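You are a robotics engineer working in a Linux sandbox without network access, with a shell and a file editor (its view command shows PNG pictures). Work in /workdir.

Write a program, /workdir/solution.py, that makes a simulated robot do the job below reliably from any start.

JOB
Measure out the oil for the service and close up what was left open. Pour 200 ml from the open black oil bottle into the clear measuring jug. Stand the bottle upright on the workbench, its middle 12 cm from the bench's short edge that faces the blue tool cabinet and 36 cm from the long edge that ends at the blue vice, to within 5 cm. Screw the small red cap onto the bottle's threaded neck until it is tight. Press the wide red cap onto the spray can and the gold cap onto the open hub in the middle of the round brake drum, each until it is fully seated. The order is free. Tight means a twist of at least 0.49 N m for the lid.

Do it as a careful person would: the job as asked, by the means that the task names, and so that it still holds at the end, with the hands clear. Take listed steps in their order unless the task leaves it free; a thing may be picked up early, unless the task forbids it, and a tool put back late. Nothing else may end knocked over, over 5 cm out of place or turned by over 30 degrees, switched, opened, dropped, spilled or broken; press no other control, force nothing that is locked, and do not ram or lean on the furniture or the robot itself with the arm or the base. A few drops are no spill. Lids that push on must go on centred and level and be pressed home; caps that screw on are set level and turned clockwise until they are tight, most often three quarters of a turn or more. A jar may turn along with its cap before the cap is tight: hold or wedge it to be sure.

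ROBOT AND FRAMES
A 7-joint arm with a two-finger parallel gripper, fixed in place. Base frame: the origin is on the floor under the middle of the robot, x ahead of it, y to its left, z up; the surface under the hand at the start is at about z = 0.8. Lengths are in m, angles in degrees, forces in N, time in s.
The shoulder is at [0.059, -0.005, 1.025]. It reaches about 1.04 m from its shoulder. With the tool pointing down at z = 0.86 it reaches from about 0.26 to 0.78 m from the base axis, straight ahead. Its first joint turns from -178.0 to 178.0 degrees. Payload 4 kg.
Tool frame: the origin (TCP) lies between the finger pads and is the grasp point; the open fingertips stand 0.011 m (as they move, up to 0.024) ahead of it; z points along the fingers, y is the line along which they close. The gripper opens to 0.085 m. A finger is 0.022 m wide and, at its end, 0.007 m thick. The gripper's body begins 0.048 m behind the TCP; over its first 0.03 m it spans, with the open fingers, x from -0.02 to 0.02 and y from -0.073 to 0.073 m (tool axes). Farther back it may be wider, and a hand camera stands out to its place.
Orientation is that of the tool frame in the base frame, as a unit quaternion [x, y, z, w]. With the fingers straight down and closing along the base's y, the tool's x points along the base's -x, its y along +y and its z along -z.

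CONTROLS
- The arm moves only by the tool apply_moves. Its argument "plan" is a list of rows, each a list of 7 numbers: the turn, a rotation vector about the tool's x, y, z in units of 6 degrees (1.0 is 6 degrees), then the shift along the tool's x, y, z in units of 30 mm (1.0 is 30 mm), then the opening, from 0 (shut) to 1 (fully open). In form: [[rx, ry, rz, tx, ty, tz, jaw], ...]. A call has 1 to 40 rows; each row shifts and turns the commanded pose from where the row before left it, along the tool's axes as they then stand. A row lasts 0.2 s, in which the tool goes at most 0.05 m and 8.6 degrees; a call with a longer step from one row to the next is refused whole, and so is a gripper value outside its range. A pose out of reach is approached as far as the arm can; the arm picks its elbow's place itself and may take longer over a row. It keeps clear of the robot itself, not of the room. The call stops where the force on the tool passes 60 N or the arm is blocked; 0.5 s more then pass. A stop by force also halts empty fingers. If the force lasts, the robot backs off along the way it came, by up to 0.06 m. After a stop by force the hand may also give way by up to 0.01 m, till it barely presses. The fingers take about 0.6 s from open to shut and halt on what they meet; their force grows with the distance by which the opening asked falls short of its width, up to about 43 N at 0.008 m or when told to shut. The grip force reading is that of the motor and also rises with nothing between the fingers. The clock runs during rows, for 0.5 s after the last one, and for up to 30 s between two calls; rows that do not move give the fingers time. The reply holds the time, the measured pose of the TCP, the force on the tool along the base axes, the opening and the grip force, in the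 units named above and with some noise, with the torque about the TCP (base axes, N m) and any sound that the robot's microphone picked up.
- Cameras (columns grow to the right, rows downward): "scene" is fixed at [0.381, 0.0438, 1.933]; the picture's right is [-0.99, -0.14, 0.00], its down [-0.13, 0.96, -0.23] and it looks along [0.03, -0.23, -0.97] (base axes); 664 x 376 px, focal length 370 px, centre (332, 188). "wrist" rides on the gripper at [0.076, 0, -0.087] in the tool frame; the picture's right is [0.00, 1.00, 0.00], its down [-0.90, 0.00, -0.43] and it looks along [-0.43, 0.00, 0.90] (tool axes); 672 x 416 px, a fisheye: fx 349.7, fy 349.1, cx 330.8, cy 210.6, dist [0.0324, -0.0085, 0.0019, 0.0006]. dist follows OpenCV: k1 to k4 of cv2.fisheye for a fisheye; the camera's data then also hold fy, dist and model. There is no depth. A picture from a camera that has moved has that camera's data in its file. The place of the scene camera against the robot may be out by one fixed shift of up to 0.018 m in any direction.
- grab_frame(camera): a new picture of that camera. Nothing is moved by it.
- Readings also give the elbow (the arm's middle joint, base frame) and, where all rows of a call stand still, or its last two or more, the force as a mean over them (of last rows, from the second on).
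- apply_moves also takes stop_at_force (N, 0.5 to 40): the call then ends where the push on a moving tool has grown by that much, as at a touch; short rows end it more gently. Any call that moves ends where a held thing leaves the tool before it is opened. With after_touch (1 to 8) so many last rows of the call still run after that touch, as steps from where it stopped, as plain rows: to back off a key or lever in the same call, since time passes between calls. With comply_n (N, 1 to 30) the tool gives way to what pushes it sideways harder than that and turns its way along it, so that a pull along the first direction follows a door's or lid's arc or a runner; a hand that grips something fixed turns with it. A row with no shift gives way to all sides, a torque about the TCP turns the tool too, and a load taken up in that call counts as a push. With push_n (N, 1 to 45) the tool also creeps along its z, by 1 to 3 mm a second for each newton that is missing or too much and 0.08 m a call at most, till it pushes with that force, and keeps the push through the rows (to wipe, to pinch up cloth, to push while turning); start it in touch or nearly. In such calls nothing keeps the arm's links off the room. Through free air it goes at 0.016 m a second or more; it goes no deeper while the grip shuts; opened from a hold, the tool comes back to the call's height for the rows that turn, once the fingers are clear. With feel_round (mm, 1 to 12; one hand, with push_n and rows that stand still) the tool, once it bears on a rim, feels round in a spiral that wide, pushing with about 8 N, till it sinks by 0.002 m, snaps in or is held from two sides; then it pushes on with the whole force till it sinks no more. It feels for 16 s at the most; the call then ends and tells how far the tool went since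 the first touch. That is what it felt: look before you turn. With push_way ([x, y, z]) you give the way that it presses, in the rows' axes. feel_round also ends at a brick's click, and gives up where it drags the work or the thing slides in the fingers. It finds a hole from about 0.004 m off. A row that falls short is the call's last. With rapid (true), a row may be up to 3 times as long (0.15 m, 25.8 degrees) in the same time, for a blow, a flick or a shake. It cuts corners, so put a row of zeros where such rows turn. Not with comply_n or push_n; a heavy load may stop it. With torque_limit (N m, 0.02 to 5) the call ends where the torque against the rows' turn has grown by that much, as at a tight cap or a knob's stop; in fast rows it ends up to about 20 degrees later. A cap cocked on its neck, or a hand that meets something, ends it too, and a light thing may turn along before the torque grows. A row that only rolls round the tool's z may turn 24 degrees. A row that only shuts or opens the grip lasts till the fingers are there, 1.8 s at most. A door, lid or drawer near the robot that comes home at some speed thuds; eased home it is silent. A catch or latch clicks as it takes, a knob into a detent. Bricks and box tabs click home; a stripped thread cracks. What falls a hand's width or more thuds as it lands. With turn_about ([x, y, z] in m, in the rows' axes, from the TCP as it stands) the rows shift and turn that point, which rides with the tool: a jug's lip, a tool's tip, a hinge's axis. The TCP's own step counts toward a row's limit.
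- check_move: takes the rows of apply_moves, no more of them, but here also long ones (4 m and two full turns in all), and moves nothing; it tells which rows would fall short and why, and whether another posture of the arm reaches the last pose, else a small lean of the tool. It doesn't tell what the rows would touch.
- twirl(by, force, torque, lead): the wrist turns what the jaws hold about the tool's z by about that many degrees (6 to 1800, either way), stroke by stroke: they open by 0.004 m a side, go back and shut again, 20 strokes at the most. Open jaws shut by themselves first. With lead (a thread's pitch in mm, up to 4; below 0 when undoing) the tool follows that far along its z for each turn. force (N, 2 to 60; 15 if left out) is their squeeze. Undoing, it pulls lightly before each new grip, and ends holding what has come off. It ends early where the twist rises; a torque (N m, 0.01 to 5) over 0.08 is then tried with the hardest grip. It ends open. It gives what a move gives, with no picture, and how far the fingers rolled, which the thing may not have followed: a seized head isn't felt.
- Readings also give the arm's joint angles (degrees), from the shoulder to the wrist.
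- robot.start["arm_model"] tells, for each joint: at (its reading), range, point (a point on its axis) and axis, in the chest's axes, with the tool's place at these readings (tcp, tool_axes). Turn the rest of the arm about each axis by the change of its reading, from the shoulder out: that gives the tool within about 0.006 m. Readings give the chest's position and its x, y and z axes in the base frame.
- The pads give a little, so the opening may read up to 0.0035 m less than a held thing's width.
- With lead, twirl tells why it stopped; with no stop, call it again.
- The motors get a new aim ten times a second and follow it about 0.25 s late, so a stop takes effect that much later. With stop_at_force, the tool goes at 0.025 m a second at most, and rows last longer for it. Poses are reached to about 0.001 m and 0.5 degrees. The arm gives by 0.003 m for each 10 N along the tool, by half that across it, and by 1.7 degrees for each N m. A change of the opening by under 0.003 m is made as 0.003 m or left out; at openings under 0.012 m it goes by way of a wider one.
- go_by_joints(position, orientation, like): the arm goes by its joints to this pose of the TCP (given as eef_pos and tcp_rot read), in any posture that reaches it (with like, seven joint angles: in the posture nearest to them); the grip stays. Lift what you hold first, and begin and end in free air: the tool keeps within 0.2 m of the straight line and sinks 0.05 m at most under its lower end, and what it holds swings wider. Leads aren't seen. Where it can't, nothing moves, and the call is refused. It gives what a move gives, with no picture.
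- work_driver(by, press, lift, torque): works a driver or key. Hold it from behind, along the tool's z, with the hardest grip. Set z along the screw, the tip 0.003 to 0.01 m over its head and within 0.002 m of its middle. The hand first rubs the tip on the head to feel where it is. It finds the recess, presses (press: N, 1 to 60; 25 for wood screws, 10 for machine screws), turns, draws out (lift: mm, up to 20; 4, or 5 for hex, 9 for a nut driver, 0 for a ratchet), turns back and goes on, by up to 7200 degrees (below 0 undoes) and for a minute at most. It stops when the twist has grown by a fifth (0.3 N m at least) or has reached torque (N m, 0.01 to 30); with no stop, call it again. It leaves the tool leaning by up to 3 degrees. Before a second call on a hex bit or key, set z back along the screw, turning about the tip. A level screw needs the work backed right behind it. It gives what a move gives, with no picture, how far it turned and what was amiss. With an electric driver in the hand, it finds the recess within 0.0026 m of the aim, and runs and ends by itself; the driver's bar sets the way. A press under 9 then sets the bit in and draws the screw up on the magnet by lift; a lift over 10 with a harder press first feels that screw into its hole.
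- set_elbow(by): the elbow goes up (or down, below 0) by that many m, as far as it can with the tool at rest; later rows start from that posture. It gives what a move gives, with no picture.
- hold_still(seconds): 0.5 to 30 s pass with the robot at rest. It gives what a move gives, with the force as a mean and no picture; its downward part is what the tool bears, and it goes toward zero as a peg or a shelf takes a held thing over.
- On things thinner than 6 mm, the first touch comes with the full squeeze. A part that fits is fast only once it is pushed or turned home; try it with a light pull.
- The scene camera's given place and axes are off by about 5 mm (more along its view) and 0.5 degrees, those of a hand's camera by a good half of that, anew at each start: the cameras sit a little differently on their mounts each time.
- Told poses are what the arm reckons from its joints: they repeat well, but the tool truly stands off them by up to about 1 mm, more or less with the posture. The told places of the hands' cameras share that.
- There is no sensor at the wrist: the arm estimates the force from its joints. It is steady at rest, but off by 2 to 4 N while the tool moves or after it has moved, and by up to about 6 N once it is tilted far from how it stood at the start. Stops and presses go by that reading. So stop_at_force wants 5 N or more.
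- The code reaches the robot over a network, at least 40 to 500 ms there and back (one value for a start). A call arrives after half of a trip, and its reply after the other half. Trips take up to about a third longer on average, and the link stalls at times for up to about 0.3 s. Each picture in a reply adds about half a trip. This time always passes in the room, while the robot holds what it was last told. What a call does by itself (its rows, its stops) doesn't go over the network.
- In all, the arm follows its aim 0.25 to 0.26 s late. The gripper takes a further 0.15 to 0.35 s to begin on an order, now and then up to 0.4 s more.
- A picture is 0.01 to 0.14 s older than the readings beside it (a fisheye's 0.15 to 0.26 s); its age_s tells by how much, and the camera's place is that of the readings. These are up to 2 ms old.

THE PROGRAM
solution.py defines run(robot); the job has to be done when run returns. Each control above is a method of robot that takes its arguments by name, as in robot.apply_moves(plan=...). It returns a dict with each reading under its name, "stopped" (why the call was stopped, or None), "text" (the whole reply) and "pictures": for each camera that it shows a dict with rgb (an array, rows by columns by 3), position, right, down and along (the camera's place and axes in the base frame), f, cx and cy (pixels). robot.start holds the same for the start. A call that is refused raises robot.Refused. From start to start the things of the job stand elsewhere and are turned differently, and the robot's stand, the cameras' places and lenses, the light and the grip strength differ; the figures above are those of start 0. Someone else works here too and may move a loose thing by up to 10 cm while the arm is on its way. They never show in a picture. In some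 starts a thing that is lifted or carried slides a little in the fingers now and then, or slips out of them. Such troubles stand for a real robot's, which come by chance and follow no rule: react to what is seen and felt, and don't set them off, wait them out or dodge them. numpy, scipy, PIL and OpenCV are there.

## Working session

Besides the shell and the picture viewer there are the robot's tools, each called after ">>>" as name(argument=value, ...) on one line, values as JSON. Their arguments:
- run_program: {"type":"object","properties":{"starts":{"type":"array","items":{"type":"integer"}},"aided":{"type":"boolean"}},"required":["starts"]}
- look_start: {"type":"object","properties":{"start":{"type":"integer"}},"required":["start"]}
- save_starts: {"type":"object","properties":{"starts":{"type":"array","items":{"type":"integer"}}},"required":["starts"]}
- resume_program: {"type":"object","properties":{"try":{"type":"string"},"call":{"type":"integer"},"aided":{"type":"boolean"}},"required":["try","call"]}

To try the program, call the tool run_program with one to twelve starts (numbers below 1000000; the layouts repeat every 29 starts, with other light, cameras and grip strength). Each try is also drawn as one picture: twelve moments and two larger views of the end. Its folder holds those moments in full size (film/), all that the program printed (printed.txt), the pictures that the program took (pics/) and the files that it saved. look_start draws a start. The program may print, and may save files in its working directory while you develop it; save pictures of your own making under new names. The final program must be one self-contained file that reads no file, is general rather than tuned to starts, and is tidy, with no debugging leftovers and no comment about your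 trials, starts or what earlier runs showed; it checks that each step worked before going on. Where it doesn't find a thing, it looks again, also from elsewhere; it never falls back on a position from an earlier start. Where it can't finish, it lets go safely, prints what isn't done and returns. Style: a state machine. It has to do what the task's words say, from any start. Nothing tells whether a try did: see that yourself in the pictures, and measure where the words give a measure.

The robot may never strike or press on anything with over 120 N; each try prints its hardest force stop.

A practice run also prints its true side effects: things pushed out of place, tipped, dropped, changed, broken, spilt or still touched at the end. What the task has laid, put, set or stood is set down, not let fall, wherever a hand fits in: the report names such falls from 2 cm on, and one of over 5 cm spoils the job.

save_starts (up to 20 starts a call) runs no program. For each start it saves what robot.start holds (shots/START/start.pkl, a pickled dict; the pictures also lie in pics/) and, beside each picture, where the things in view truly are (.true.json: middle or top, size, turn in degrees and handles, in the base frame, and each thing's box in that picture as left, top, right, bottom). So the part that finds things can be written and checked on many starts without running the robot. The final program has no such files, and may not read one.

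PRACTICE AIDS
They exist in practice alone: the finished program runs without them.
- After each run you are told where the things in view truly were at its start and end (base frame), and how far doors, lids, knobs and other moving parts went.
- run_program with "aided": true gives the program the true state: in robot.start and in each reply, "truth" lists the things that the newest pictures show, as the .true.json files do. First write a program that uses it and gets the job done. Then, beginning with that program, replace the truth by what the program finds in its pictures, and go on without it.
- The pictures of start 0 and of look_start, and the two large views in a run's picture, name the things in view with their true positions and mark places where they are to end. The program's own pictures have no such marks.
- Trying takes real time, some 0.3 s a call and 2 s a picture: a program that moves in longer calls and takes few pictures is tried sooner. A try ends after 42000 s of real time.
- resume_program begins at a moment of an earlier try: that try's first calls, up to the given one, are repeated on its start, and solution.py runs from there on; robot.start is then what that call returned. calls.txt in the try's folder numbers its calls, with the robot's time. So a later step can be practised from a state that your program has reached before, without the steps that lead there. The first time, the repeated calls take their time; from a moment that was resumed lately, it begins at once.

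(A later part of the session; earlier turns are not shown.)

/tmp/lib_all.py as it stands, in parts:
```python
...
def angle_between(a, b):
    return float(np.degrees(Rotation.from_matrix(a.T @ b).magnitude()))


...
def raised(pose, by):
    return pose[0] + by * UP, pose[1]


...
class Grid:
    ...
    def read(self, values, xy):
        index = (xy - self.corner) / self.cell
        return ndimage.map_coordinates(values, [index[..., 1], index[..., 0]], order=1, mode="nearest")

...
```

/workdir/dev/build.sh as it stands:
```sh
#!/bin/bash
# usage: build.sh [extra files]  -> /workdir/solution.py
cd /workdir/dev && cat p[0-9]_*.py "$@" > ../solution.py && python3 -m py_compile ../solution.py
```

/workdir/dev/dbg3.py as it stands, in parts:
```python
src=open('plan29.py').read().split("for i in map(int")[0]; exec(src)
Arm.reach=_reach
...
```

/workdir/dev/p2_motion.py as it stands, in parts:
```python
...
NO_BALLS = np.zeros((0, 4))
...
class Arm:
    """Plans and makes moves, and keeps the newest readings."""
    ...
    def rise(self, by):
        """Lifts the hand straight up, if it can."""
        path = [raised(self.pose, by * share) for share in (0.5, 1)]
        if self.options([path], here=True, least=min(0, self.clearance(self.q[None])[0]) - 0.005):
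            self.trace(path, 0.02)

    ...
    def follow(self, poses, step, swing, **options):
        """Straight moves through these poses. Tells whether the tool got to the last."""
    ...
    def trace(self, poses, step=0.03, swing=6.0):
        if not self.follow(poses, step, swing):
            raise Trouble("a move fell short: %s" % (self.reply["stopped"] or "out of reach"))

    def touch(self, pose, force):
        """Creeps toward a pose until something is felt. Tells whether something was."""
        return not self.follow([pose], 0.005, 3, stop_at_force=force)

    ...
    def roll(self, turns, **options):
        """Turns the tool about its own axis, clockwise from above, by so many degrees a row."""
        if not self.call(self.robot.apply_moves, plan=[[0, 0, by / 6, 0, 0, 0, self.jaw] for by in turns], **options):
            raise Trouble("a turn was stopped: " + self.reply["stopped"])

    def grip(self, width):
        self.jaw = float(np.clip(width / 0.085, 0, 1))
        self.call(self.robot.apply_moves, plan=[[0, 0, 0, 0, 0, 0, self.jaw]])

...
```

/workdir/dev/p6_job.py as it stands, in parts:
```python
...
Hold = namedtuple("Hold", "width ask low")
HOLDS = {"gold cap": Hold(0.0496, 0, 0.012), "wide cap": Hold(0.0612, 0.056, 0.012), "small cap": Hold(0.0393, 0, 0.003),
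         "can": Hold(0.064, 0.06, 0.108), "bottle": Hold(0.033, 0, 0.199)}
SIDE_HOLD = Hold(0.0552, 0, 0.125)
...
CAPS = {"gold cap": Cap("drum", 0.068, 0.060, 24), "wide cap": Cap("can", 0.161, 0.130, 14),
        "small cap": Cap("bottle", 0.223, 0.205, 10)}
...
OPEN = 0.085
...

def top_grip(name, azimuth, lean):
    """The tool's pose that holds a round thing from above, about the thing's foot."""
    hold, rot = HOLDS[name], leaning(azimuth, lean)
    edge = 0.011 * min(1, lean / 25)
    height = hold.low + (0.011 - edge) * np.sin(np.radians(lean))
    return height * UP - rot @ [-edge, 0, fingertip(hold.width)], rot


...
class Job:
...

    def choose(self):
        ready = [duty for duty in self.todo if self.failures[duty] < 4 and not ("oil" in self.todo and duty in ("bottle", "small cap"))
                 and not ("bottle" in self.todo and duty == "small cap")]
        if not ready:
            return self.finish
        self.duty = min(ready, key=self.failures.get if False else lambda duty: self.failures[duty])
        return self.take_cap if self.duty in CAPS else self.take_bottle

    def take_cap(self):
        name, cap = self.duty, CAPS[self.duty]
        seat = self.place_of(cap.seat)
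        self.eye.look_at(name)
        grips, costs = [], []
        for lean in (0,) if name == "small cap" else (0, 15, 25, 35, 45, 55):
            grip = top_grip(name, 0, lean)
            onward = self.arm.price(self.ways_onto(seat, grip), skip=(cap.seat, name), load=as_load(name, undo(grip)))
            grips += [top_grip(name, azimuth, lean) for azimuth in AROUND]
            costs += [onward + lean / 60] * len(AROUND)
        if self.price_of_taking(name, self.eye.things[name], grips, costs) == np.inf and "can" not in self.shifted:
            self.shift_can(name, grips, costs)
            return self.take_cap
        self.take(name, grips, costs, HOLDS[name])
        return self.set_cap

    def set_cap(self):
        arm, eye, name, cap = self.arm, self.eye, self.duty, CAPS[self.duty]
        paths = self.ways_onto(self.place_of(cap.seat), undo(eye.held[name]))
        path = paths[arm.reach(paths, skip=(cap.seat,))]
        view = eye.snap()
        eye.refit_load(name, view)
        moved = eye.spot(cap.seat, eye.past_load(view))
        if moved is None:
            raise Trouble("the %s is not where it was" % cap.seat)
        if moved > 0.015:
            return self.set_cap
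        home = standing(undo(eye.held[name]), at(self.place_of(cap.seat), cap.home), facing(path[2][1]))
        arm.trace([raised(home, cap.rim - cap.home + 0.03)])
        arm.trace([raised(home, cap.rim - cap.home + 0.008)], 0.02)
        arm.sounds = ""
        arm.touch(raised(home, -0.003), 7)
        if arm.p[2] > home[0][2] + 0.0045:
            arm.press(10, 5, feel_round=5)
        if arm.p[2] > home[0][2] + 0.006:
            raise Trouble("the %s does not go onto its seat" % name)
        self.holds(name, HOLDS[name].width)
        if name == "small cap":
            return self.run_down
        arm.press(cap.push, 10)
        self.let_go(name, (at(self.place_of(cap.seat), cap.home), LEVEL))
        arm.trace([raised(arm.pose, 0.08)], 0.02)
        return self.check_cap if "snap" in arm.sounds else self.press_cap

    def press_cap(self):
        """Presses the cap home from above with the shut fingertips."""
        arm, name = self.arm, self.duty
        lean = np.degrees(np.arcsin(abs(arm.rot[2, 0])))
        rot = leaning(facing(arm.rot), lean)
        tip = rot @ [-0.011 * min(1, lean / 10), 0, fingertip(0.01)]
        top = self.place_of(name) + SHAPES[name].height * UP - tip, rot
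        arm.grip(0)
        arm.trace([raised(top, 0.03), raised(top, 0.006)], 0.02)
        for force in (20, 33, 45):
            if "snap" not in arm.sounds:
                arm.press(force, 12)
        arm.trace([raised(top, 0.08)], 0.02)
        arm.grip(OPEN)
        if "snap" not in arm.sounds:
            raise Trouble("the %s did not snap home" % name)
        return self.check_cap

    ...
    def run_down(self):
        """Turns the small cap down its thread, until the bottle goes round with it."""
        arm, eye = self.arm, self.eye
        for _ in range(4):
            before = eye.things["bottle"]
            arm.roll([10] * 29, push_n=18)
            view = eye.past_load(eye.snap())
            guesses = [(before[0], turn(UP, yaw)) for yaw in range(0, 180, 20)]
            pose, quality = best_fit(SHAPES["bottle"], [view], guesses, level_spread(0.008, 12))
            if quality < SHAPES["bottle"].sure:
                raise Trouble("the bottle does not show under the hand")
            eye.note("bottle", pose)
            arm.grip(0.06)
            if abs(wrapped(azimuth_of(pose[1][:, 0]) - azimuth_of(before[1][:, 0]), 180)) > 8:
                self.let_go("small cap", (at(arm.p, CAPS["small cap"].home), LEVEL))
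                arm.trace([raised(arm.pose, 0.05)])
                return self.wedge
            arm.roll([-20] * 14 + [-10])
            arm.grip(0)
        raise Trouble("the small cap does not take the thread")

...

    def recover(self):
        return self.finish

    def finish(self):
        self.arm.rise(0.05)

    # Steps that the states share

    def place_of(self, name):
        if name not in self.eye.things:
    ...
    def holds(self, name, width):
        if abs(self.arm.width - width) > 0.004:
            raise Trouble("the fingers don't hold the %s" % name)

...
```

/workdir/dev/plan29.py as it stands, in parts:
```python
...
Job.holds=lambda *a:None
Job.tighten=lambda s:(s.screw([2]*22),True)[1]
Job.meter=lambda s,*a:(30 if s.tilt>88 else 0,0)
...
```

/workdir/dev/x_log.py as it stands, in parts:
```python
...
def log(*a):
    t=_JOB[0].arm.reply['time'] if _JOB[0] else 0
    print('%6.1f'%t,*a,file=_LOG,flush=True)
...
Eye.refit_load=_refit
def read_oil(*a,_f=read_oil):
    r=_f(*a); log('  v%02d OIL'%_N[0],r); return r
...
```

View /workdir/runs/015_start4/film.png

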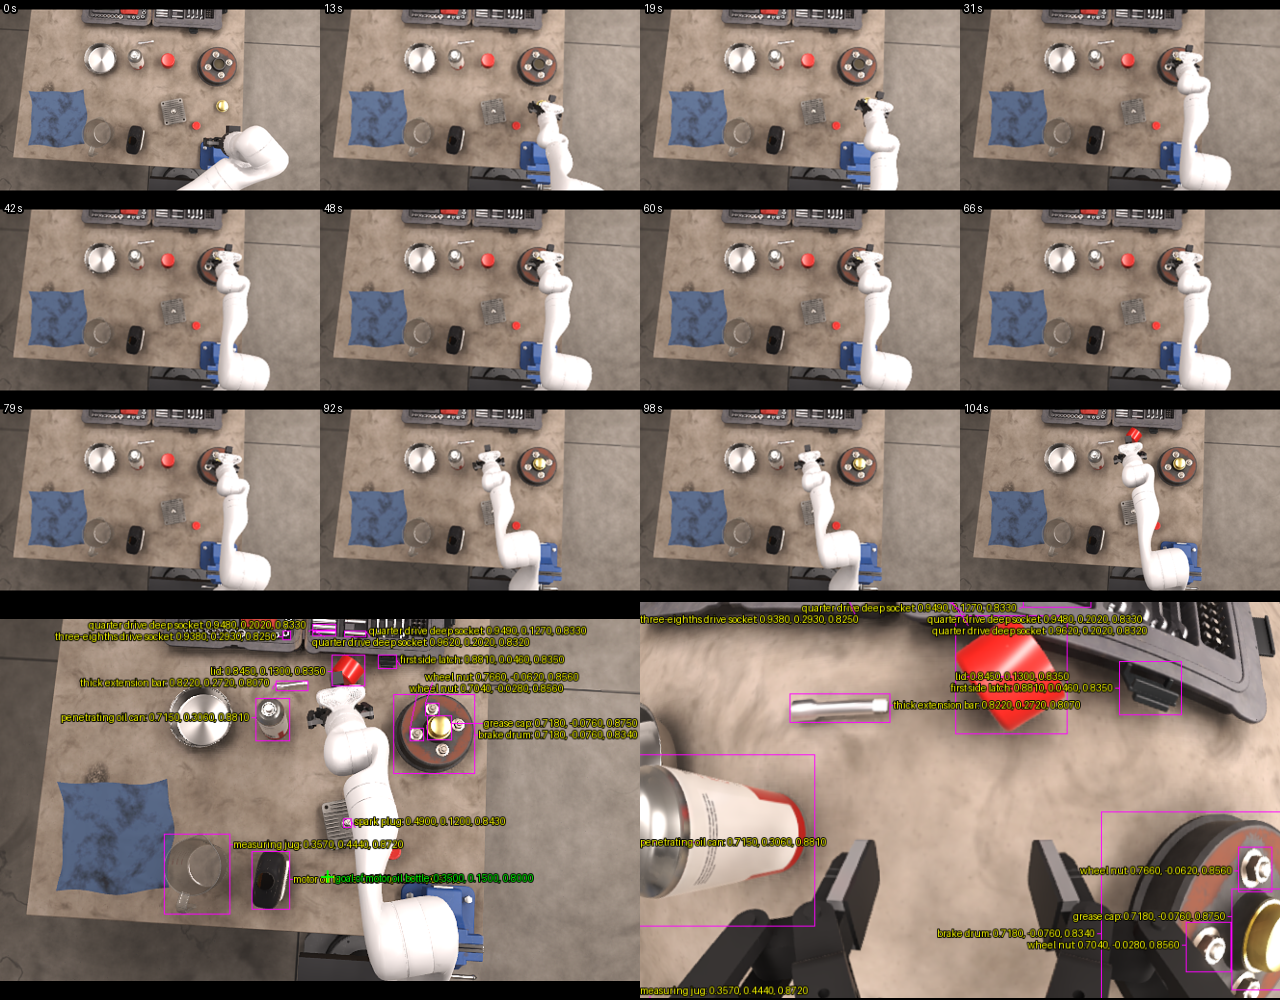

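```bash
cd /workdir/dev && python3 - <<'E'
import re
p=open('p2_motion.py').read()
p=p.replace('''    def touch(self, pose, force):''','''    def withdraw(self, by):
        """Takes the push off the tool, which has given way to it, and lifts it."""
        clear = raised(self.pose, by)
        self.follow([clear], 0.02, 6)
        self.trace([clear], 0.02)

    def touch(self, pose, force):''')
open('p2_motion.py','w').write(p)
j=open('p6_job.py').read()
j=j.replace('Hold(0.064, 0.06, 0.108)','Hold(0.066, 0.06, 0.108)')
j=j.replace('''        arm.trace([raised(arm.pose, 0.08)], 0.02)
        return self.check_cap if''','''        arm.withdraw(0.08)
        return self.check_cap if''')
j=j.replace('''        arm.trace([raised(top, 0.08)], 0.02)
''','''        arm.withdraw(0.08)
''')
j=j.replace('''                arm.trace([raised(arm.pose, 0.05)])
                return self.wedge''','''                arm.withdraw(0.05)
                return self.wedge''')
j=j.replace('''        if abs(self.arm.width - width) > 0.004:''','''        if abs(self.arm.width - width) > 0.004 or self.arm.reply["grasp_force"] < 5:''')
a=j.index('    def choose(self):'); b=j.index('    def take_cap(self):')
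j=j[:a]+'''    def choose(self):
        ready = [duty for duty in self.todo if self.failures[duty] < 4 and AFTER.get(duty) not in self.todo]
        if not ready:
            return self.finish
        self.duty = min(ready, key=lambda duty: self.failures[duty])
        return self.take_cap if self.duty in CAPS else self.take_bottle

'''+j[b:]
j=j.replace('''

def top_grip(''','''
AFTER = {"bottle": "oil", "small cap": "bottle"}


def top_grip(''',1).replace('"}\n\nAFTER','"}\nAFTER')
j=j.replace('''    def recover(self):
        return self.finish
''','''    def recover(self):
        arm, eye = self.arm, self.eye
        if eye.held and arm.reply["grasp_force"] > 5 and arm.width > 0.02:
            return self.finish
        eye.held, arm.load = {}, NO_BALLS
        arm.grip(OPEN)
        arm.rise(0.08)
        return self.survey
''')
open('p6_job.py','w').write(j)
x=open('x_log.py').read()
x=x.replace('''def read_oil(''','''def _follow(self,poses,*a,_f=Arm.follow,**k):
    r=_f(self,poses,*a,**k)
    if not r and not self.reply['stopped']: log('   SHORT',(1e3*(self.p-poses[-1][0])).round(1),round(angle_between(self.rot,poses[-1][1]),1),self.reply['joint angles'],self.reply['text'][-200:].replace('\\n','|'))
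    return r
Arm.follow=_follow
def read_oil(''')
open('x_log.py','w').write(x)
s=open('plan29.py').read().replace('s.screw(','s.arm.roll(')
open('plan29.py','w').write(s)
E
./build.sh x_log.py; grep -n "AFTER" -B2 -A3 p6_job.py | head -30
```

```text
27-          "bottle": "the bottle does not stand at its place",
28-          "small cap": "the small cap is not tight on the bottle"}
29:AFTER = {"bottle": "oil", "small cap": "bottle"}
30-
31-
32-def top_grip(name, azimuth, lean):
--
99-
100-    def choose(self):
101:        ready = [duty for duty in self.todo if self.failures[duty] < 4 and AFTER.get(duty) not in self.todo]
102-        if not ready:
103-            return self.finish
104-        self.duty = min(ready, key=lambda duty: self.failures[duty])
```

>>> run_program(starts=[2,33,8,6], aided=true)

```text
start 2: the program ran to its end; ended at 132 s after 62 calls; force stops 0; side effects: lubricant can/cap is still touched; picture: runs/028_start2/film.png
truly, at the start (base frame, m): motor oil bottle middle [0.395, -0.037, 0.911], turned 42.0 degrees; measuring jug middle [0.611, 0.045, 0.872], turned -62.0 degrees; workbench top top [0.693, -0.156, 0.8], turned 135.0 degrees; penetrating oil can middle [0.785, -0.091, 0.881], turned 143.0 degrees; brake drum middle [0.59, -0.559, 0.834], turned 124.0 degrees; vice jaw middle [0.169, -0.24, 0.87], slid to -0.0 (shut 0.0, open 0.08); vice screw bar middle [0.117, -0.187, 0.846], turned to -0.0 degrees (shut 0.0, open 200.0); lid middle [0.382, -0.297, 0.811], turned 135.0 degrees; grease cap middle [0.368, -0.453, 0.815], turned 135.0 degrees; spark plug middle [0.502, -0.262, 0.843], turned 149.0 degrees; mower cylinder head middle [0.502, -0.262, 0.818], turned 149.0 degrees
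truly, at the end (base frame, m): motor oil bottle middle [0.395, -0.037, 0.911], turned 42.0 degrees; measuring jug middle [0.611, 0.045, 0.872], turned -62.0 degrees; penetrating oil can middle [0.785, -0.09, 0.881], turned 143.0 degrees; brake drum middle [0.59, -0.559, 0.834], turned 124.0 degrees; lid middle [0.786, -0.09, 1.003], turned 159.0 degrees; steel parts dish middle [0.919, -0.17, 0.821], turned 135.0 degrees; shop rag middle [0.844, 0.169, 0.801], its own corners [[1.041, 0.193, 0.802], [0.837, 0.355, 0.802], [0.667, 0.152, 0.801], [0.869, -0.01, 0.803]], 100% lying open; thick extension bar middle [0.844, -0.388, 0.807], turned 147.0 degrees; spark plug middle [0.502, -0.262, 0.843], turned 149.0 degrees; mower cylinder head middle [0.502, -0.262, 0.818], turned 149.0 degrees; quarter drive socket middle [1.041, -0.348, 0.826], turned -48.0 degrees; quarter drive socket middle [1.054, -0.335, 0.826], turned 18.0 degrees; quarter drive socket middle [1.027, -0.361, 0.826], turned 110.0 degrees; quarter drive socket middle [1.066, -0.323, 0.826], turned -54.0 degrees; quarter drive socket middle [1.077, -0.312, 0.826], turned -147.0 degrees; quarter drive socket middle [1.013, -0.376, 0.826], turned -129.0 degrees
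truly, parts that move: vice jaw slides from 0 (shut) to 80 (open) mm: -0 at the start, -0 to -0 on the way, -0 at the end; vice screw bar turns from 0 (shut) to 200 (open) degrees: -0 at the start, -0 to -0 on the way, -0 at the end; first side latch turns from 0 (shut) to 80 (open) degrees: 55 at the start, 55 to 55 on the way, 55 at the end
set_cap: the fingers don't hold the wide cap
Not done: the wide cap is not pressed home on the spray can
Not done: the oil is not measured out
Not done: the bottle does not stand at its place
Not done: the small cap is not tight on the bottle

start 33: the program ran to its end; ended at 123 s after 66 calls; force stops 1, the hardest at 70 N; side effects: lubricant can/cap is still touched; picture: runs/028_start33/film.png
truly, at the start (base frame, m): motor oil bottle middle [0.354, 0.281, 0.911], turned 173.0 degrees; measuring jug middle [0.357, 0.444, 0.872], turned 167.0 degrees; workbench top top [0.55, 0.33, 0.8], turned 180.0 degrees; penetrating oil can middle [0.715, 0.306, 0.881], turned 126.0 degrees; brake drum middle [0.718, -0.076, 0.834], turned 61.0 degrees; vice jaw middle [0.24, -0.1, 0.87], slid to -0.0 (shut 0.0, open 0.08); vice screw bar middle [0.165, -0.1, 0.846], turned to -0.0 degrees (shut 0.0, open 200.0); lid middle [0.43, 0.01, 0.811], turned 180.0 degrees; grease cap middle [0.53, -0.11, 0.815], turned 180.0 degrees; spark plug middle [0.49, 0.12, 0.843], turned -166.0 degrees; wheel nut middle [0.67, -0.09, 0.856], turned 61.0 degrees; mower cylinder head middle [0.49, 0.12, 0.818], turned -166.0 degrees
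truly, at the end (base frame, m): motor oil bottle middle [0.354, 0.281, 0.911], turned 173.0 degrees; measuring jug middle [0.357, 0.444, 0.872], turned 167.0 degrees; workbench top top [0.55, 0.33, 0.8], turned 180.0 degrees; penetrating oil can middle [0.715, 0.306, 0.881], turned 126.0 degrees; brake drum middle [0.718, -0.076, 0.834], turned 61.0 degrees; lid middle [0.716, 0.305, 1.0], turned -171.0 degrees; thick extension bar middle [0.822, 0.272, 0.807], turned -168.0 degrees; steel parts dish middle [0.72, 0.48, 0.821], turned 180.0 degrees; three-eighths drive socket middle [0.932, 0.316, 0.825], turned 51.0 degrees; three-eighths drive socket middle [0.932, 0.338, 0.825], turned 158.0 degrees; three-eighths drive socket middle [0.938, 0.293, 0.825], turned 169.0 degrees; three-eighths drive socket middle [0.932, 0.36, 0.825], turned 30.0 degrees; quarter drive socket middle [0.932, 0.4, 0.826], turned -84.0 degrees; three-eighths drive socket middle [0.958, 0.289, 0.825], turned -47.0 degrees; quarter drive socket middle [0.932, 0.421, 0.826], turned 155.0 degrees; quarter drive deep socket middle [0.948, 0.202, 0.833], turned 0.0 degrees
truly, parts that move: vice jaw slides from 0 (shut) to 80 (open) mm: -0 at the start, -0 to -0 on the way, -0 at the end; vice screw bar turns from 0 (shut) to 200 (open) degrees: -0 at the start, -0 to -0 on the way, -0 at the end; first side latch turns from 0 (shut) to 80 (open) degrees: 55 at the start, 55 to 55 on the way, 55 at the end
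set_cap: the fingers don't hold the wide cap
Not done: the wide cap is not pressed home on the spray can
Not done: the oil is not measured out
Not done: the bottle does not stand at its place
Not done: the small cap is not tight on the bottle

start 8: the program crashed; ended at 563 s after 362 calls; force stops 0; side effects: motor oil/cap is still touched; picture: runs/028_start8/film.png
truly, at the start (base frame, m): motor oil bottle middle [0.49, 0.583, 0.911], turned -177.0 degrees; measuring jug middle [0.388, 0.72, 0.872], turned 0.0 degrees; workbench top top [0.55, 0.63, 0.8], turned 180.0 degrees; penetrating oil can middle [0.628, 0.647, 0.881], turned -68.0 degrees; brake drum middle [0.768, 0.206, 0.834], turned -39.0 degrees; vice jaw middle [0.24, 0.2, 0.87], slid to -0.0 (shut 0.0, open 0.08); vice screw bar middle [0.165, 0.2, 0.846], turned to -0.0 degrees (shut 0.0, open 200.0); grease cap middle [0.53, 0.19, 0.815], turned 180.0 degrees; lid middle [0.43, 0.31, 0.811], turned 180.0 degrees
truly, at the end (base frame, m): motor oil bottle middle [0.397, 0.231, 0.913], turned -117.0 degrees; measuring jug middle [0.388, 0.72, 0.872], turned 0.0 degrees; workbench top top [0.55, 0.63, 0.8], turned 180.0 degrees; brake drum middle [0.768, 0.206, 0.834], turned -39.0 degrees; lid middle [0.392, 0.234, 1.016], turned 156.0 degrees; vice jaw middle [0.24, 0.2, 0.87], slid to 0.0 (shut 0.0, open 0.08); spark plug middle [0.49, 0.42, 0.843], turned -166.0 degrees; vice screw bar middle [0.165, 0.2, 0.846], turned to 0.0 degrees (shut 0.0, open 200.0); mower cylinder head middle [0.49, 0.42, 0.818], turned -166.0 degrees; wheel nut middle [0.718, 0.201, 0.856], turned -39.0 degrees; grease cap middle [0.768, 0.206, 0.875], turned 165.0 degrees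; wheel nut middle [0.763, 0.255, 0.856], turned -39.0 degrees; wheel nut middle [0.773, 0.156, 0.856], turned -39.0 degrees
truly, parts that move: vice jaw slides from 0 (shut) to 80 (open) mm: -0 at the start, -0 to -0 on the way, 0 at the end; vice screw bar turns from 0 (shut) to 200 (open) degrees: -0 at the start, -0 to -0 on the way, 0 at the end; first side latch turns from 0 (shut) to 80 (open) degrees: 55 at the start, 55 to 55 on the way, 55 at the end; second front latch turns from 0 (shut) to 80 (open) degrees: 55 at the start, 55 to 55 on the way, 55 at the end
Traceback (most recent call last):
  File "solution.py", line 1645, in run
    try: job.run()
         ~~~~~~~^^
  File "solution.py", line 1143, in run
    state = state()
  File "solution.py", line 1633, in g
    try: r=f(self,*a,**k)
           ~^^^^^^^^^^^^^
  File "solution.py", line 1374, in wedge
    tight = self.tighten()
  File "solution.py", line 1637, in g
    if show: log('    ',name,np.round([x for x in a if isinstance(x,(int,float))],2),'tilt %.1f'%self.tilt if name=='meter' else '','->',np.round(r,2) if r is not None else '','w',self.arm.width,self.arm.reply['grasp_force'],'z',self.arm.p[2])
                                                                                                                                         ~~~~~~~~^^^^^
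numpy._core._exceptions._UFuncOutputCastingError: Cannot cast ufunc 'multiply' output from dtype('float64') to dtype('bool') with casting rule 'same_kind'

start 6: the program ran to its end; ended at 111 s after 58 calls; force stops 0; side effects: lubricant can/cap is still touched; picture: runs/028_start6/film.png
truly, at the start (base frame, m): motor oil bottle middle [0.261, 0.075, 0.911], turned 87.0 degrees; measuring jug middle [0.482, 0.264, 0.872], turned 87.0 degrees; workbench top top [0.55, 0.23, 0.8], turned 180.0 degrees; penetrating oil can middle [0.638, 0.161, 0.881], turned -61.0 degrees; brake drum middle [0.803, -0.208, 0.834], turned 177.0 degrees; vice jaw middle [0.239, -0.2, 0.87], slid to -0.0 (shut 0.0, open 0.08); vice screw bar middle [0.165, -0.2, 0.846], turned to -0.0 degrees (shut 0.0, open 200.0); grease cap middle [0.53, -0.21, 0.815], turned 180.0 degrees; lid middle [0.43, -0.09, 0.811], turned 180.0 degrees
truly, at the end (base frame, m): motor oil bottle middle [0.261, 0.075, 0.911], turned 87.0 degrees; measuring jug middle [0.482, 0.264, 0.872], turned 87.0 degrees; workbench top top [0.55, 0.23, 0.8], turned 180.0 degrees; penetrating oil can middle [0.638, 0.161, 0.881], turned -61.0 degrees; brake drum middle [0.803, -0.208, 0.834], turned 177.0 degrees; lid middle [0.639, 0.161, 1.001], turned -166.0 degrees; thick extension bar middle [0.822, 0.172, 0.807], turned -168.0 degrees; mower cylinder head middle [0.49, 0.02, 0.818], turned -166.0 degrees; steel parts dish middle [0.72, 0.38, 0.821], turned 180.0 degrees; three-eighths drive socket middle [0.932, 0.216, 0.825], turned 51.0 degrees; three-eighths drive socket middle [0.938, 0.193, 0.825], turned 169.0 degrees; quarter drive deep socket middle [0.948, 0.102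, 0.833], turned 0.0 degrees; first side latch middle [0.881, -0.054, 0.835], turned to 55.0 degrees (shut 0.0, open 80.0); quarter drive deep socket middle [0.962, 0.102, 0.832], turned 180.0 degrees; quarter drive deep socket middle [0.949, 0.027, 0.833], turned 180.0 degrees; wheel nut middle [0.769, -0.171, 0.856], turned 177.0 degrees
truly, parts that move: vice jaw slides from 0 (shut) to 80 (open) mm: -0 at the start, -0 to -0 on the way, -0 at the end; vice screw bar turns from 0 (shut) to 200 (open) degrees: -0 at the start, -0 to -0 on the way, -0 at the end; first side latch turns from 0 (shut) to 80 (open) degrees: 55 at the start, 55 to 55 on the way, 55 at the end; second front latch turns from 0 (shut) to 80 (open) degrees: 55 at the start, 55 to 55 on the way, 55 at the end
set_cap: the fingers don't hold the wide cap
Not done: the wide cap is not pressed home on the spray can
Not done: the oil is not measured out
Not done: the bottle does not stand at its place
Not done: the small cap is not tight on the bottle
```

```bash
cd /workdir; for r in runs/028_start{2,33,6}; do echo == $r; grep -v roll $r/log.txt | cut -c1-230 | tail -14; done; echo; grep -v roll runs/028_start8/log.txt | cut -c1-200 | tail -n +22
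```

```text
== runs/028_start2
  98.1 #45 choose gold cap
  98.1 #45 take_cap wide cap
 103.0   v10 spot wide cap moved 1.0 q [1.23 1.23 0.09 0.06 0.1 ] err [ 0.4 -0.2]
 109.8   v11 spot wide cap moved 0.5 q [1.3  1.3  0.04 0.04 0.12] err [ 0.5 -0.6]
 118.1      holds [0.06]  ->  w 0.0595 18.0 z 0.8338
 119.9      holds [0.06]  ->  w 0.0595 18.5 z 0.8836
 119.9 #55 set_cap wide cap
 123.8    held wide cap err(tool) [-0.2  0.2  0.1] tilt 0 model 0.2 w 0.0595
 123.8   refit wide cap [-2.2  0.5  3. ] 2.3
 123.8   v12 spot can moved 0.2 q [0.45 0.16 0.45 0.14 0.06] err [-0.1  0.4]
 130.4 TROUBLE the fingers don't hold the wide cap
 130.4 #61 recover wide cap
 130.4 #61 finish wide cap
 132.2 end: calls 62 real 150 s cpu 14
== runs/028_start33
  90.4 #47 check_cap gold cap
  90.4 #47 choose gold cap
  90.4 #47 take_cap wide cap
  97.5   v10 spot wide cap moved 0.6 q [1.27 1.27 0.08 0.14 0.07] err [ 1.6 -0.7]
 103.2   v11 spot wide cap moved 0.6 q [1.28 1.28 0.24 0.06 0.35] err [ 1.6 -1.4]
 109.8      holds [0.06]  ->  w 0.0616 13.1 z 0.8344
 111.2      holds [0.06]  ->  w 0.0616 12.3 z 0.8828
 111.2 #58 set_cap wide cap
 115.9    held wide cap err(tool) [-0.9  0.  -0.1] tilt 0 model 0.1 w 0.0616
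 115.9   v12 spot can moved 0.4 q [0.58 0.58 0.19 0.15 0.05] err [ 1.4 -0.8]
 121.1 TROUBLE the fingers don't hold the wide cap
 121.1 #65 recover wide cap
 121.1 #65 finish wide cap
 122.5 end: calls 66 real 145 s cpu 15
== runs/028_start6
  77.5 #39 check_cap gold cap
  77.5 #39 choose gold cap
  77.5 #39 take_cap wide cap
  83.7   v10 spot wide cap moved 0.6 q [1.28 1.28 0.11 0.05 0.05] err [-1.2 -0.9]
  90.8   v11 spot wide cap moved 0.7 q [1.34 1.34 0.06 0.14 0.1 ] err [-0.8 -1.4]
  98.1      holds [0.06]  ->  w 0.0607 14.8 z 0.8307
  99.7      holds [0.06]  ->  w 0.0607 14.1 z 0.8806
  99.7 #50 set_cap wide cap
 104.5    held wide cap err(tool) [ 0.5 -1.   0.6] tilt 0 model 0.1 w 0.0607
 104.5   v12 spot can moved 0.7 q [0.59 0.59 0.27 0.13 0.08] err [-0.4 -1.3]
 109.6 TROUBLE the fingers don't hold the wide cap
 109.6 #57 recover wide cap
 109.6 #57 finish wide cap
 111.1 end: calls 58 real 139 s cpu 15

  76.1   v10 spot wide cap moved 0.6 q [ 1.32  1.32  0.25  0.06 -0.01] err [ 0.6 -0.3]
  80.1   v11 spot wide cap moved 0.5 q [1.32 1.32 0.12 0.05 0.02] err [ 0.4 -0.8]
  87.0      holds [0.06]  ->  w 0.0603 17.0 z 0.8347
  88.4      holds [0.06]  ->  w 0.0601 16.8 z 0.8838
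  88.4 #54 set_cap wide cap
  94.2    held wide cap err(tool) [ 1.2 -0.8  1.1] tilt 0 model 0.2 w 0.0601
  94.2   refit wide cap [-0.3  0.3 12.9] 7.4
  94.2   v12 spot can moved 1.2 q [0.64 0.64 0.16 0.14 0.16] err [ 1.  -0.6]
 100.0      holds [0.06]  ->  w 0.0652 34.7 z 0.9741
 100.0    #62 apply_moves {'push_n': 14} [0.6266, 0.6428, 0.9649] F [1.5, 4.8, 11.8] w 0.0652 
 107.4 #65 press_cap wide cap
 110.6    #68 apply_moves {'push_n': 20} [0.6269, 0.6411, 1.0006] F [-3.1, -1.3, 19.8] w 0.0 heard: snap
 115.3    SHORT [  0.3  -0.1 -26.1] 1.9 [46.1, 56.4, 5.6, 27.1, -17.3, 58.7, 19.8] 9.8]|elbow: [0.3069, 0.249, 1.2568]|joints allow a turn about the tool's z of: [200.0, -160.0]|chest position: [-0.00
 117.9 #71 check_cap wide cap
 117.9 #71 choose wide cap
 117.9 #71 take_bottle oil
 122.7   v13 spot bottle moved 0.6 q [1.07 1.07 1.07 0.33 0.45] err [0.8 0.1]
 134.3   v14 spot bottle moved 0.8 q [1.16 1.16 1.16 1.16 0.  ] err [ 0.7 -0.7]
 146.2      holds [0.06]  ->  w 0.0552 38.6 z 0.9255
 147.6      holds [0.06]  ->  w 0.0552 38.8 z 0.9748
 147.6 #84 measure oil
 155.1    held bottle err(tool) [-10.1  -0.    5.4] tilt 6 model 0.1 w 0.0552
 155.1   v15 spot jug moved 2.8 q [0.39 0.4  0.25 0.2  0.15] err [-0.1 -1. ]
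 155.1   v15 OIL 0.0
 155.1 #88 pour oil
 171.3      meter [185.    5.  167.2] tilt 30.0 -> [0. 0.] w 0.0552 38.5 z 1.0192
 176.1      meter [185.    5.  171.3] tilt 34.0 -> [0. 0.] w 0.0552 37.9 z 1.0183
 181.0      meter [185.    5.  176.1] tilt 38.0 -> [4.23 0.86] w 0.0552 37.6 z 1.0151
 185.8      meter [180.77   5.   181.  ] tilt 42.0 -> [0. 0.] w 0.0552 37.6 z 1.013
 190.8      meter [180.77   5.   185.8 ] tilt 46.0 -> [0. 0.] w 0.0552 38.8 z 1.0118
 195.6      meter [180.77   5.   190.8 ] tilt 50.0 -> [0. 0.] w 0.0552 38.7 z 1.0098
 201.2      meter [180.77   5.   195.6 ] tilt 54.0 -> [0. 0.] w 0.0552 37.6 z 1.0079
 206.7      meter [180.77   5.   201.2 ] tilt 57.7 -> [0. 0.] w 0.0552 38.1 z 1.0089
 211.6      meter [180.77   5.   206.7 ] tilt 61.0 -> [6.39 1.31] w 0.0552 38.2 z 1.0069
 216.4      meter [174.38   5.   211.6 ] tilt 64.1 -> [0. 0.] w 0.0552 38.6 z 1.0062
 221.2      meter [174.38   5.   216.4 ] tilt 66.9 -> [8.24 1.69] w 0.0552 38.5 z 1.0052
 225.9      meter [166.13   5.   221.2 ] tilt 69.5 -> [4.24 0.9 ] w 0.0552 38.2 z 1.0048
 230.8      meter [161.89   5.   225.9 ] tilt 71.9 -> [6.42 1.32] w 0.0552 38.8 z 1.0052
 235.6      meter [155.48   5.   230.8 ] tilt 74.1 -> [0. 0.] w 0.0552 38.3 z 1.0044
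 240.4      meter [155.48   5.   235.6 ] tilt 76.1 -> [0.   0.01] w 0.0552 38.0 z 1.0054
 245.2      meter [155.48   5.   240.4 ] tilt 77.9 -> [12.46  2.58] w 0.0552 38.3 z 1.0063
 249.9      meter [143.02   5.   245.2 ] tilt 79.6 -> [0. 0.] w 0.0552 38.1 z 1.0084
 254.9      meter [143.02   5.   249.9 ] tilt 81.1 -> [15.26  3.06] w 0.0552 38.0 z 1.0094
 262.3      meter [127.76   5.   254.9 ] tilt 82.6 -> [40.93  4.6 ] w 0.0552 38.5 z 1.0111
 271.1      meter [ 86.83   5.   262.3 ] tilt 83.7 -> [83.99  6.98] w 0.0552 37.9 z 1.0125
 275.1 #176 measure oil
 280.8    held bottle err(tool) [-10.4  -0.7   4.8] tilt 6 model 0.3 w 0.0552
 280.8   v16 spot jug moved 1.0 q [0.39 0.38 0.26 0.19 0.15] err [-1.1 -1.3]
 280.8   v16 OIL 125.25988864218454
 280.8 #180 pour oil
 297.1      meter [ 59.74   3.98 293.2 ] tilt 83.2 -> [5.28 1.35] w 0.0552 38.0 z 1.0117
 302.0      meter [ 54.46   3.63 297.1 ] tilt 83.9 -> [10.69  2.2 ] w 0.0552 38.0 z 1.0126
 306.8      meter [ 43.77   2.92 302.  ] tilt 84.4 -> [8.33 1.74] w 0.0552 37.6 z 1.013
 315.5      meter [ 35.44   2.36 306.8 ] tilt 84.9 -> [36.59  3.62] w 0.0552 37.6 z 1.0127
 319.6 #202 measure oil
 325.6    held bottle err(tool) [-17.5  -0.   12. ] tilt 11 model 0.0 w 0.0547
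 325.6   v17 spot jug moved 0.4 q [0.37 0.37 0.26 0.2  0.16] err [-1.5 -1.3]
 325.6   v17 OIL 181.12514803003916
 325.6 #206 pour oil
 343.9      meter [ 18.87   1.26 339.9 ] tilt 84.4 -> [0.   0.88] w 0.0547 36.2 z 1.0118
 348.6      meter [ 18.87   1.26 343.9 ] tilt 84.8 -> [0. 0.] w 0.0547 36.7 z 1.0129
 353.4      meter [ 18.87   1.26 348.6 ] tilt 85.3 -> [0.   0.45] w 0.0547 37.0 z 1.0135
 362.2      meter [ 18.87   1.26 353.4 ] tilt 85.7 -> [12.49  1.07] w 0.0547 36.5 z 1.0146
 367.1      meter [  6.38   1.2  362.2 ] tilt 86.2 -> [24.64  5.04] w 0.0547 36.7 z 1.0135
 371.3 #233 measure oil
 377.2    held bottle err(tool) [-18.   -0.8  16.9] tilt 15 model 0.2 w 0.0545
 377.2   v18 spot jug moved 0.2 q [0.36 0.36 0.27 0.26 0.19] err [-1.4 -1.2]
 377.2   v18 OIL 218.5709201928233
 377.2 #237 stand_bottle bottle
 390.9    #242 apply_moves {'stop_at_force': 7} [0.3583, 0.4263, 0.9549] F [1.5, 3.9, -1.4] w 0.0545 stopped in row 3: the force on the tool changed by as much as was asked; the commanded pose now lie
 393.3      set_down []  ->  w 0.0853 0.1 z 0.9544
 395.7 #244 choose bottle
 395.7 #244 take_cap small cap
 399.5   v19 spot small cap moved 0.5 q [1.25 1.25 0.37 0.23 0.3 ] err [0.4 0.2]
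 411.9   v20 spot small cap moved 0.5 q [1.34 1.34 0.48 0.16 0.2 ] err [0.4 0.7]
 418.1      holds [0.04]  ->  w 0.0396 38.9 z 0.8254
 419.6      holds [0.04]  ->  w 0.0396 38.7 z 0.8758
 419.6 #257 set_cap small cap
 435.9    held small cap err(tool) [ 0.5 -0.5 -6. ] tilt 1 model 0.1 w 0.0388
 435.9   refit small cap [ 0.4  0.5 -6. ] 1.6
 435.9   v21 spot bottle moved 23.1 q [0.46 1.11 1.11 1.11 0.31] err [0.8 0.3]
 435.9 #261 set_cap small cap
 439.3    held small cap err(tool) [1.  0.2 0.2] tilt 2 model 0.1 w 0.0388
 439.3   v22 spot bottle moved 0.4 q [1.03 1.03 1.03 1.03 0.28] err [0.4 0.4]
 442.0    #267 apply_moves {'stop_at_force': 7} [0.3563, 0.4316, 1.0246] F [0.2, -0.8, -1.1] w 0.0388 stopped in row 6: the force on the tool changed by as much as was asked; the commanded pose now li
 444.1      holds [0.04]  ->  w 0.0388 35.7 z 1.0246
 444.1 #267 run_down small cap
 444.1    #268 apply_moves {'push_n': 18} [0.3575, 0.4305, 1.0205] F [0.8, -2.3, 16.8] w 0.0388 
 453.4    held small cap err(tool) [ 1.   0.3 -3.9] tilt 0 model 2.2 w 0.0388
 458.8 #274 wedge small cap
 471.3      holds [0.04]  ->  w 0.0388 38.5 z 1.0312
 471.3    MOVED small cap [0.357, 0.429, 1.016] (t=469.1) -> [0.408, 0.234, 1.037] yaw -170.0 tilt 0
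 475.5    MOVED small cap [0.408, 0.234, 1.037] (t=471.3) -> [0.388, 0.235, 1.017] yaw -170.0 tilt 0
 485.9      twist [8]  -> 0.07 w 0.0388 38.9 z 1.0332
 498.9      twist [6]  -> 0.37 w 0.0392 38.8 z 1.0313
 506.0      twist [6]  -> 0.55 w 0.0388 38.5 z 1.0313
 513.2      twist [6]  -> 0.56 w 0.0388 39.3 z 1.0308
 520.4      twist [6]  -> 0.52 w 0.0388 39.4 z 1.0311
 527.5      twist [6]  -> 0.45 w 0.0392 38.8 z 1.0308
 534.8      twist [6]  -> 0.48 w 0.0392 38.7 z 1.0309
 541.9      twist [6]  -> 0.52 w 0.0392 38.4 z 1.0309
 549.1      twist [6]  -> 0.5 w 0.0392 38.7 z 1.031
 562.4      twist [6]  -> 0.79 w 0.0392 38.6 z 1.0318
 562.4 end: calls 362 real 3671 s cpu 27
```

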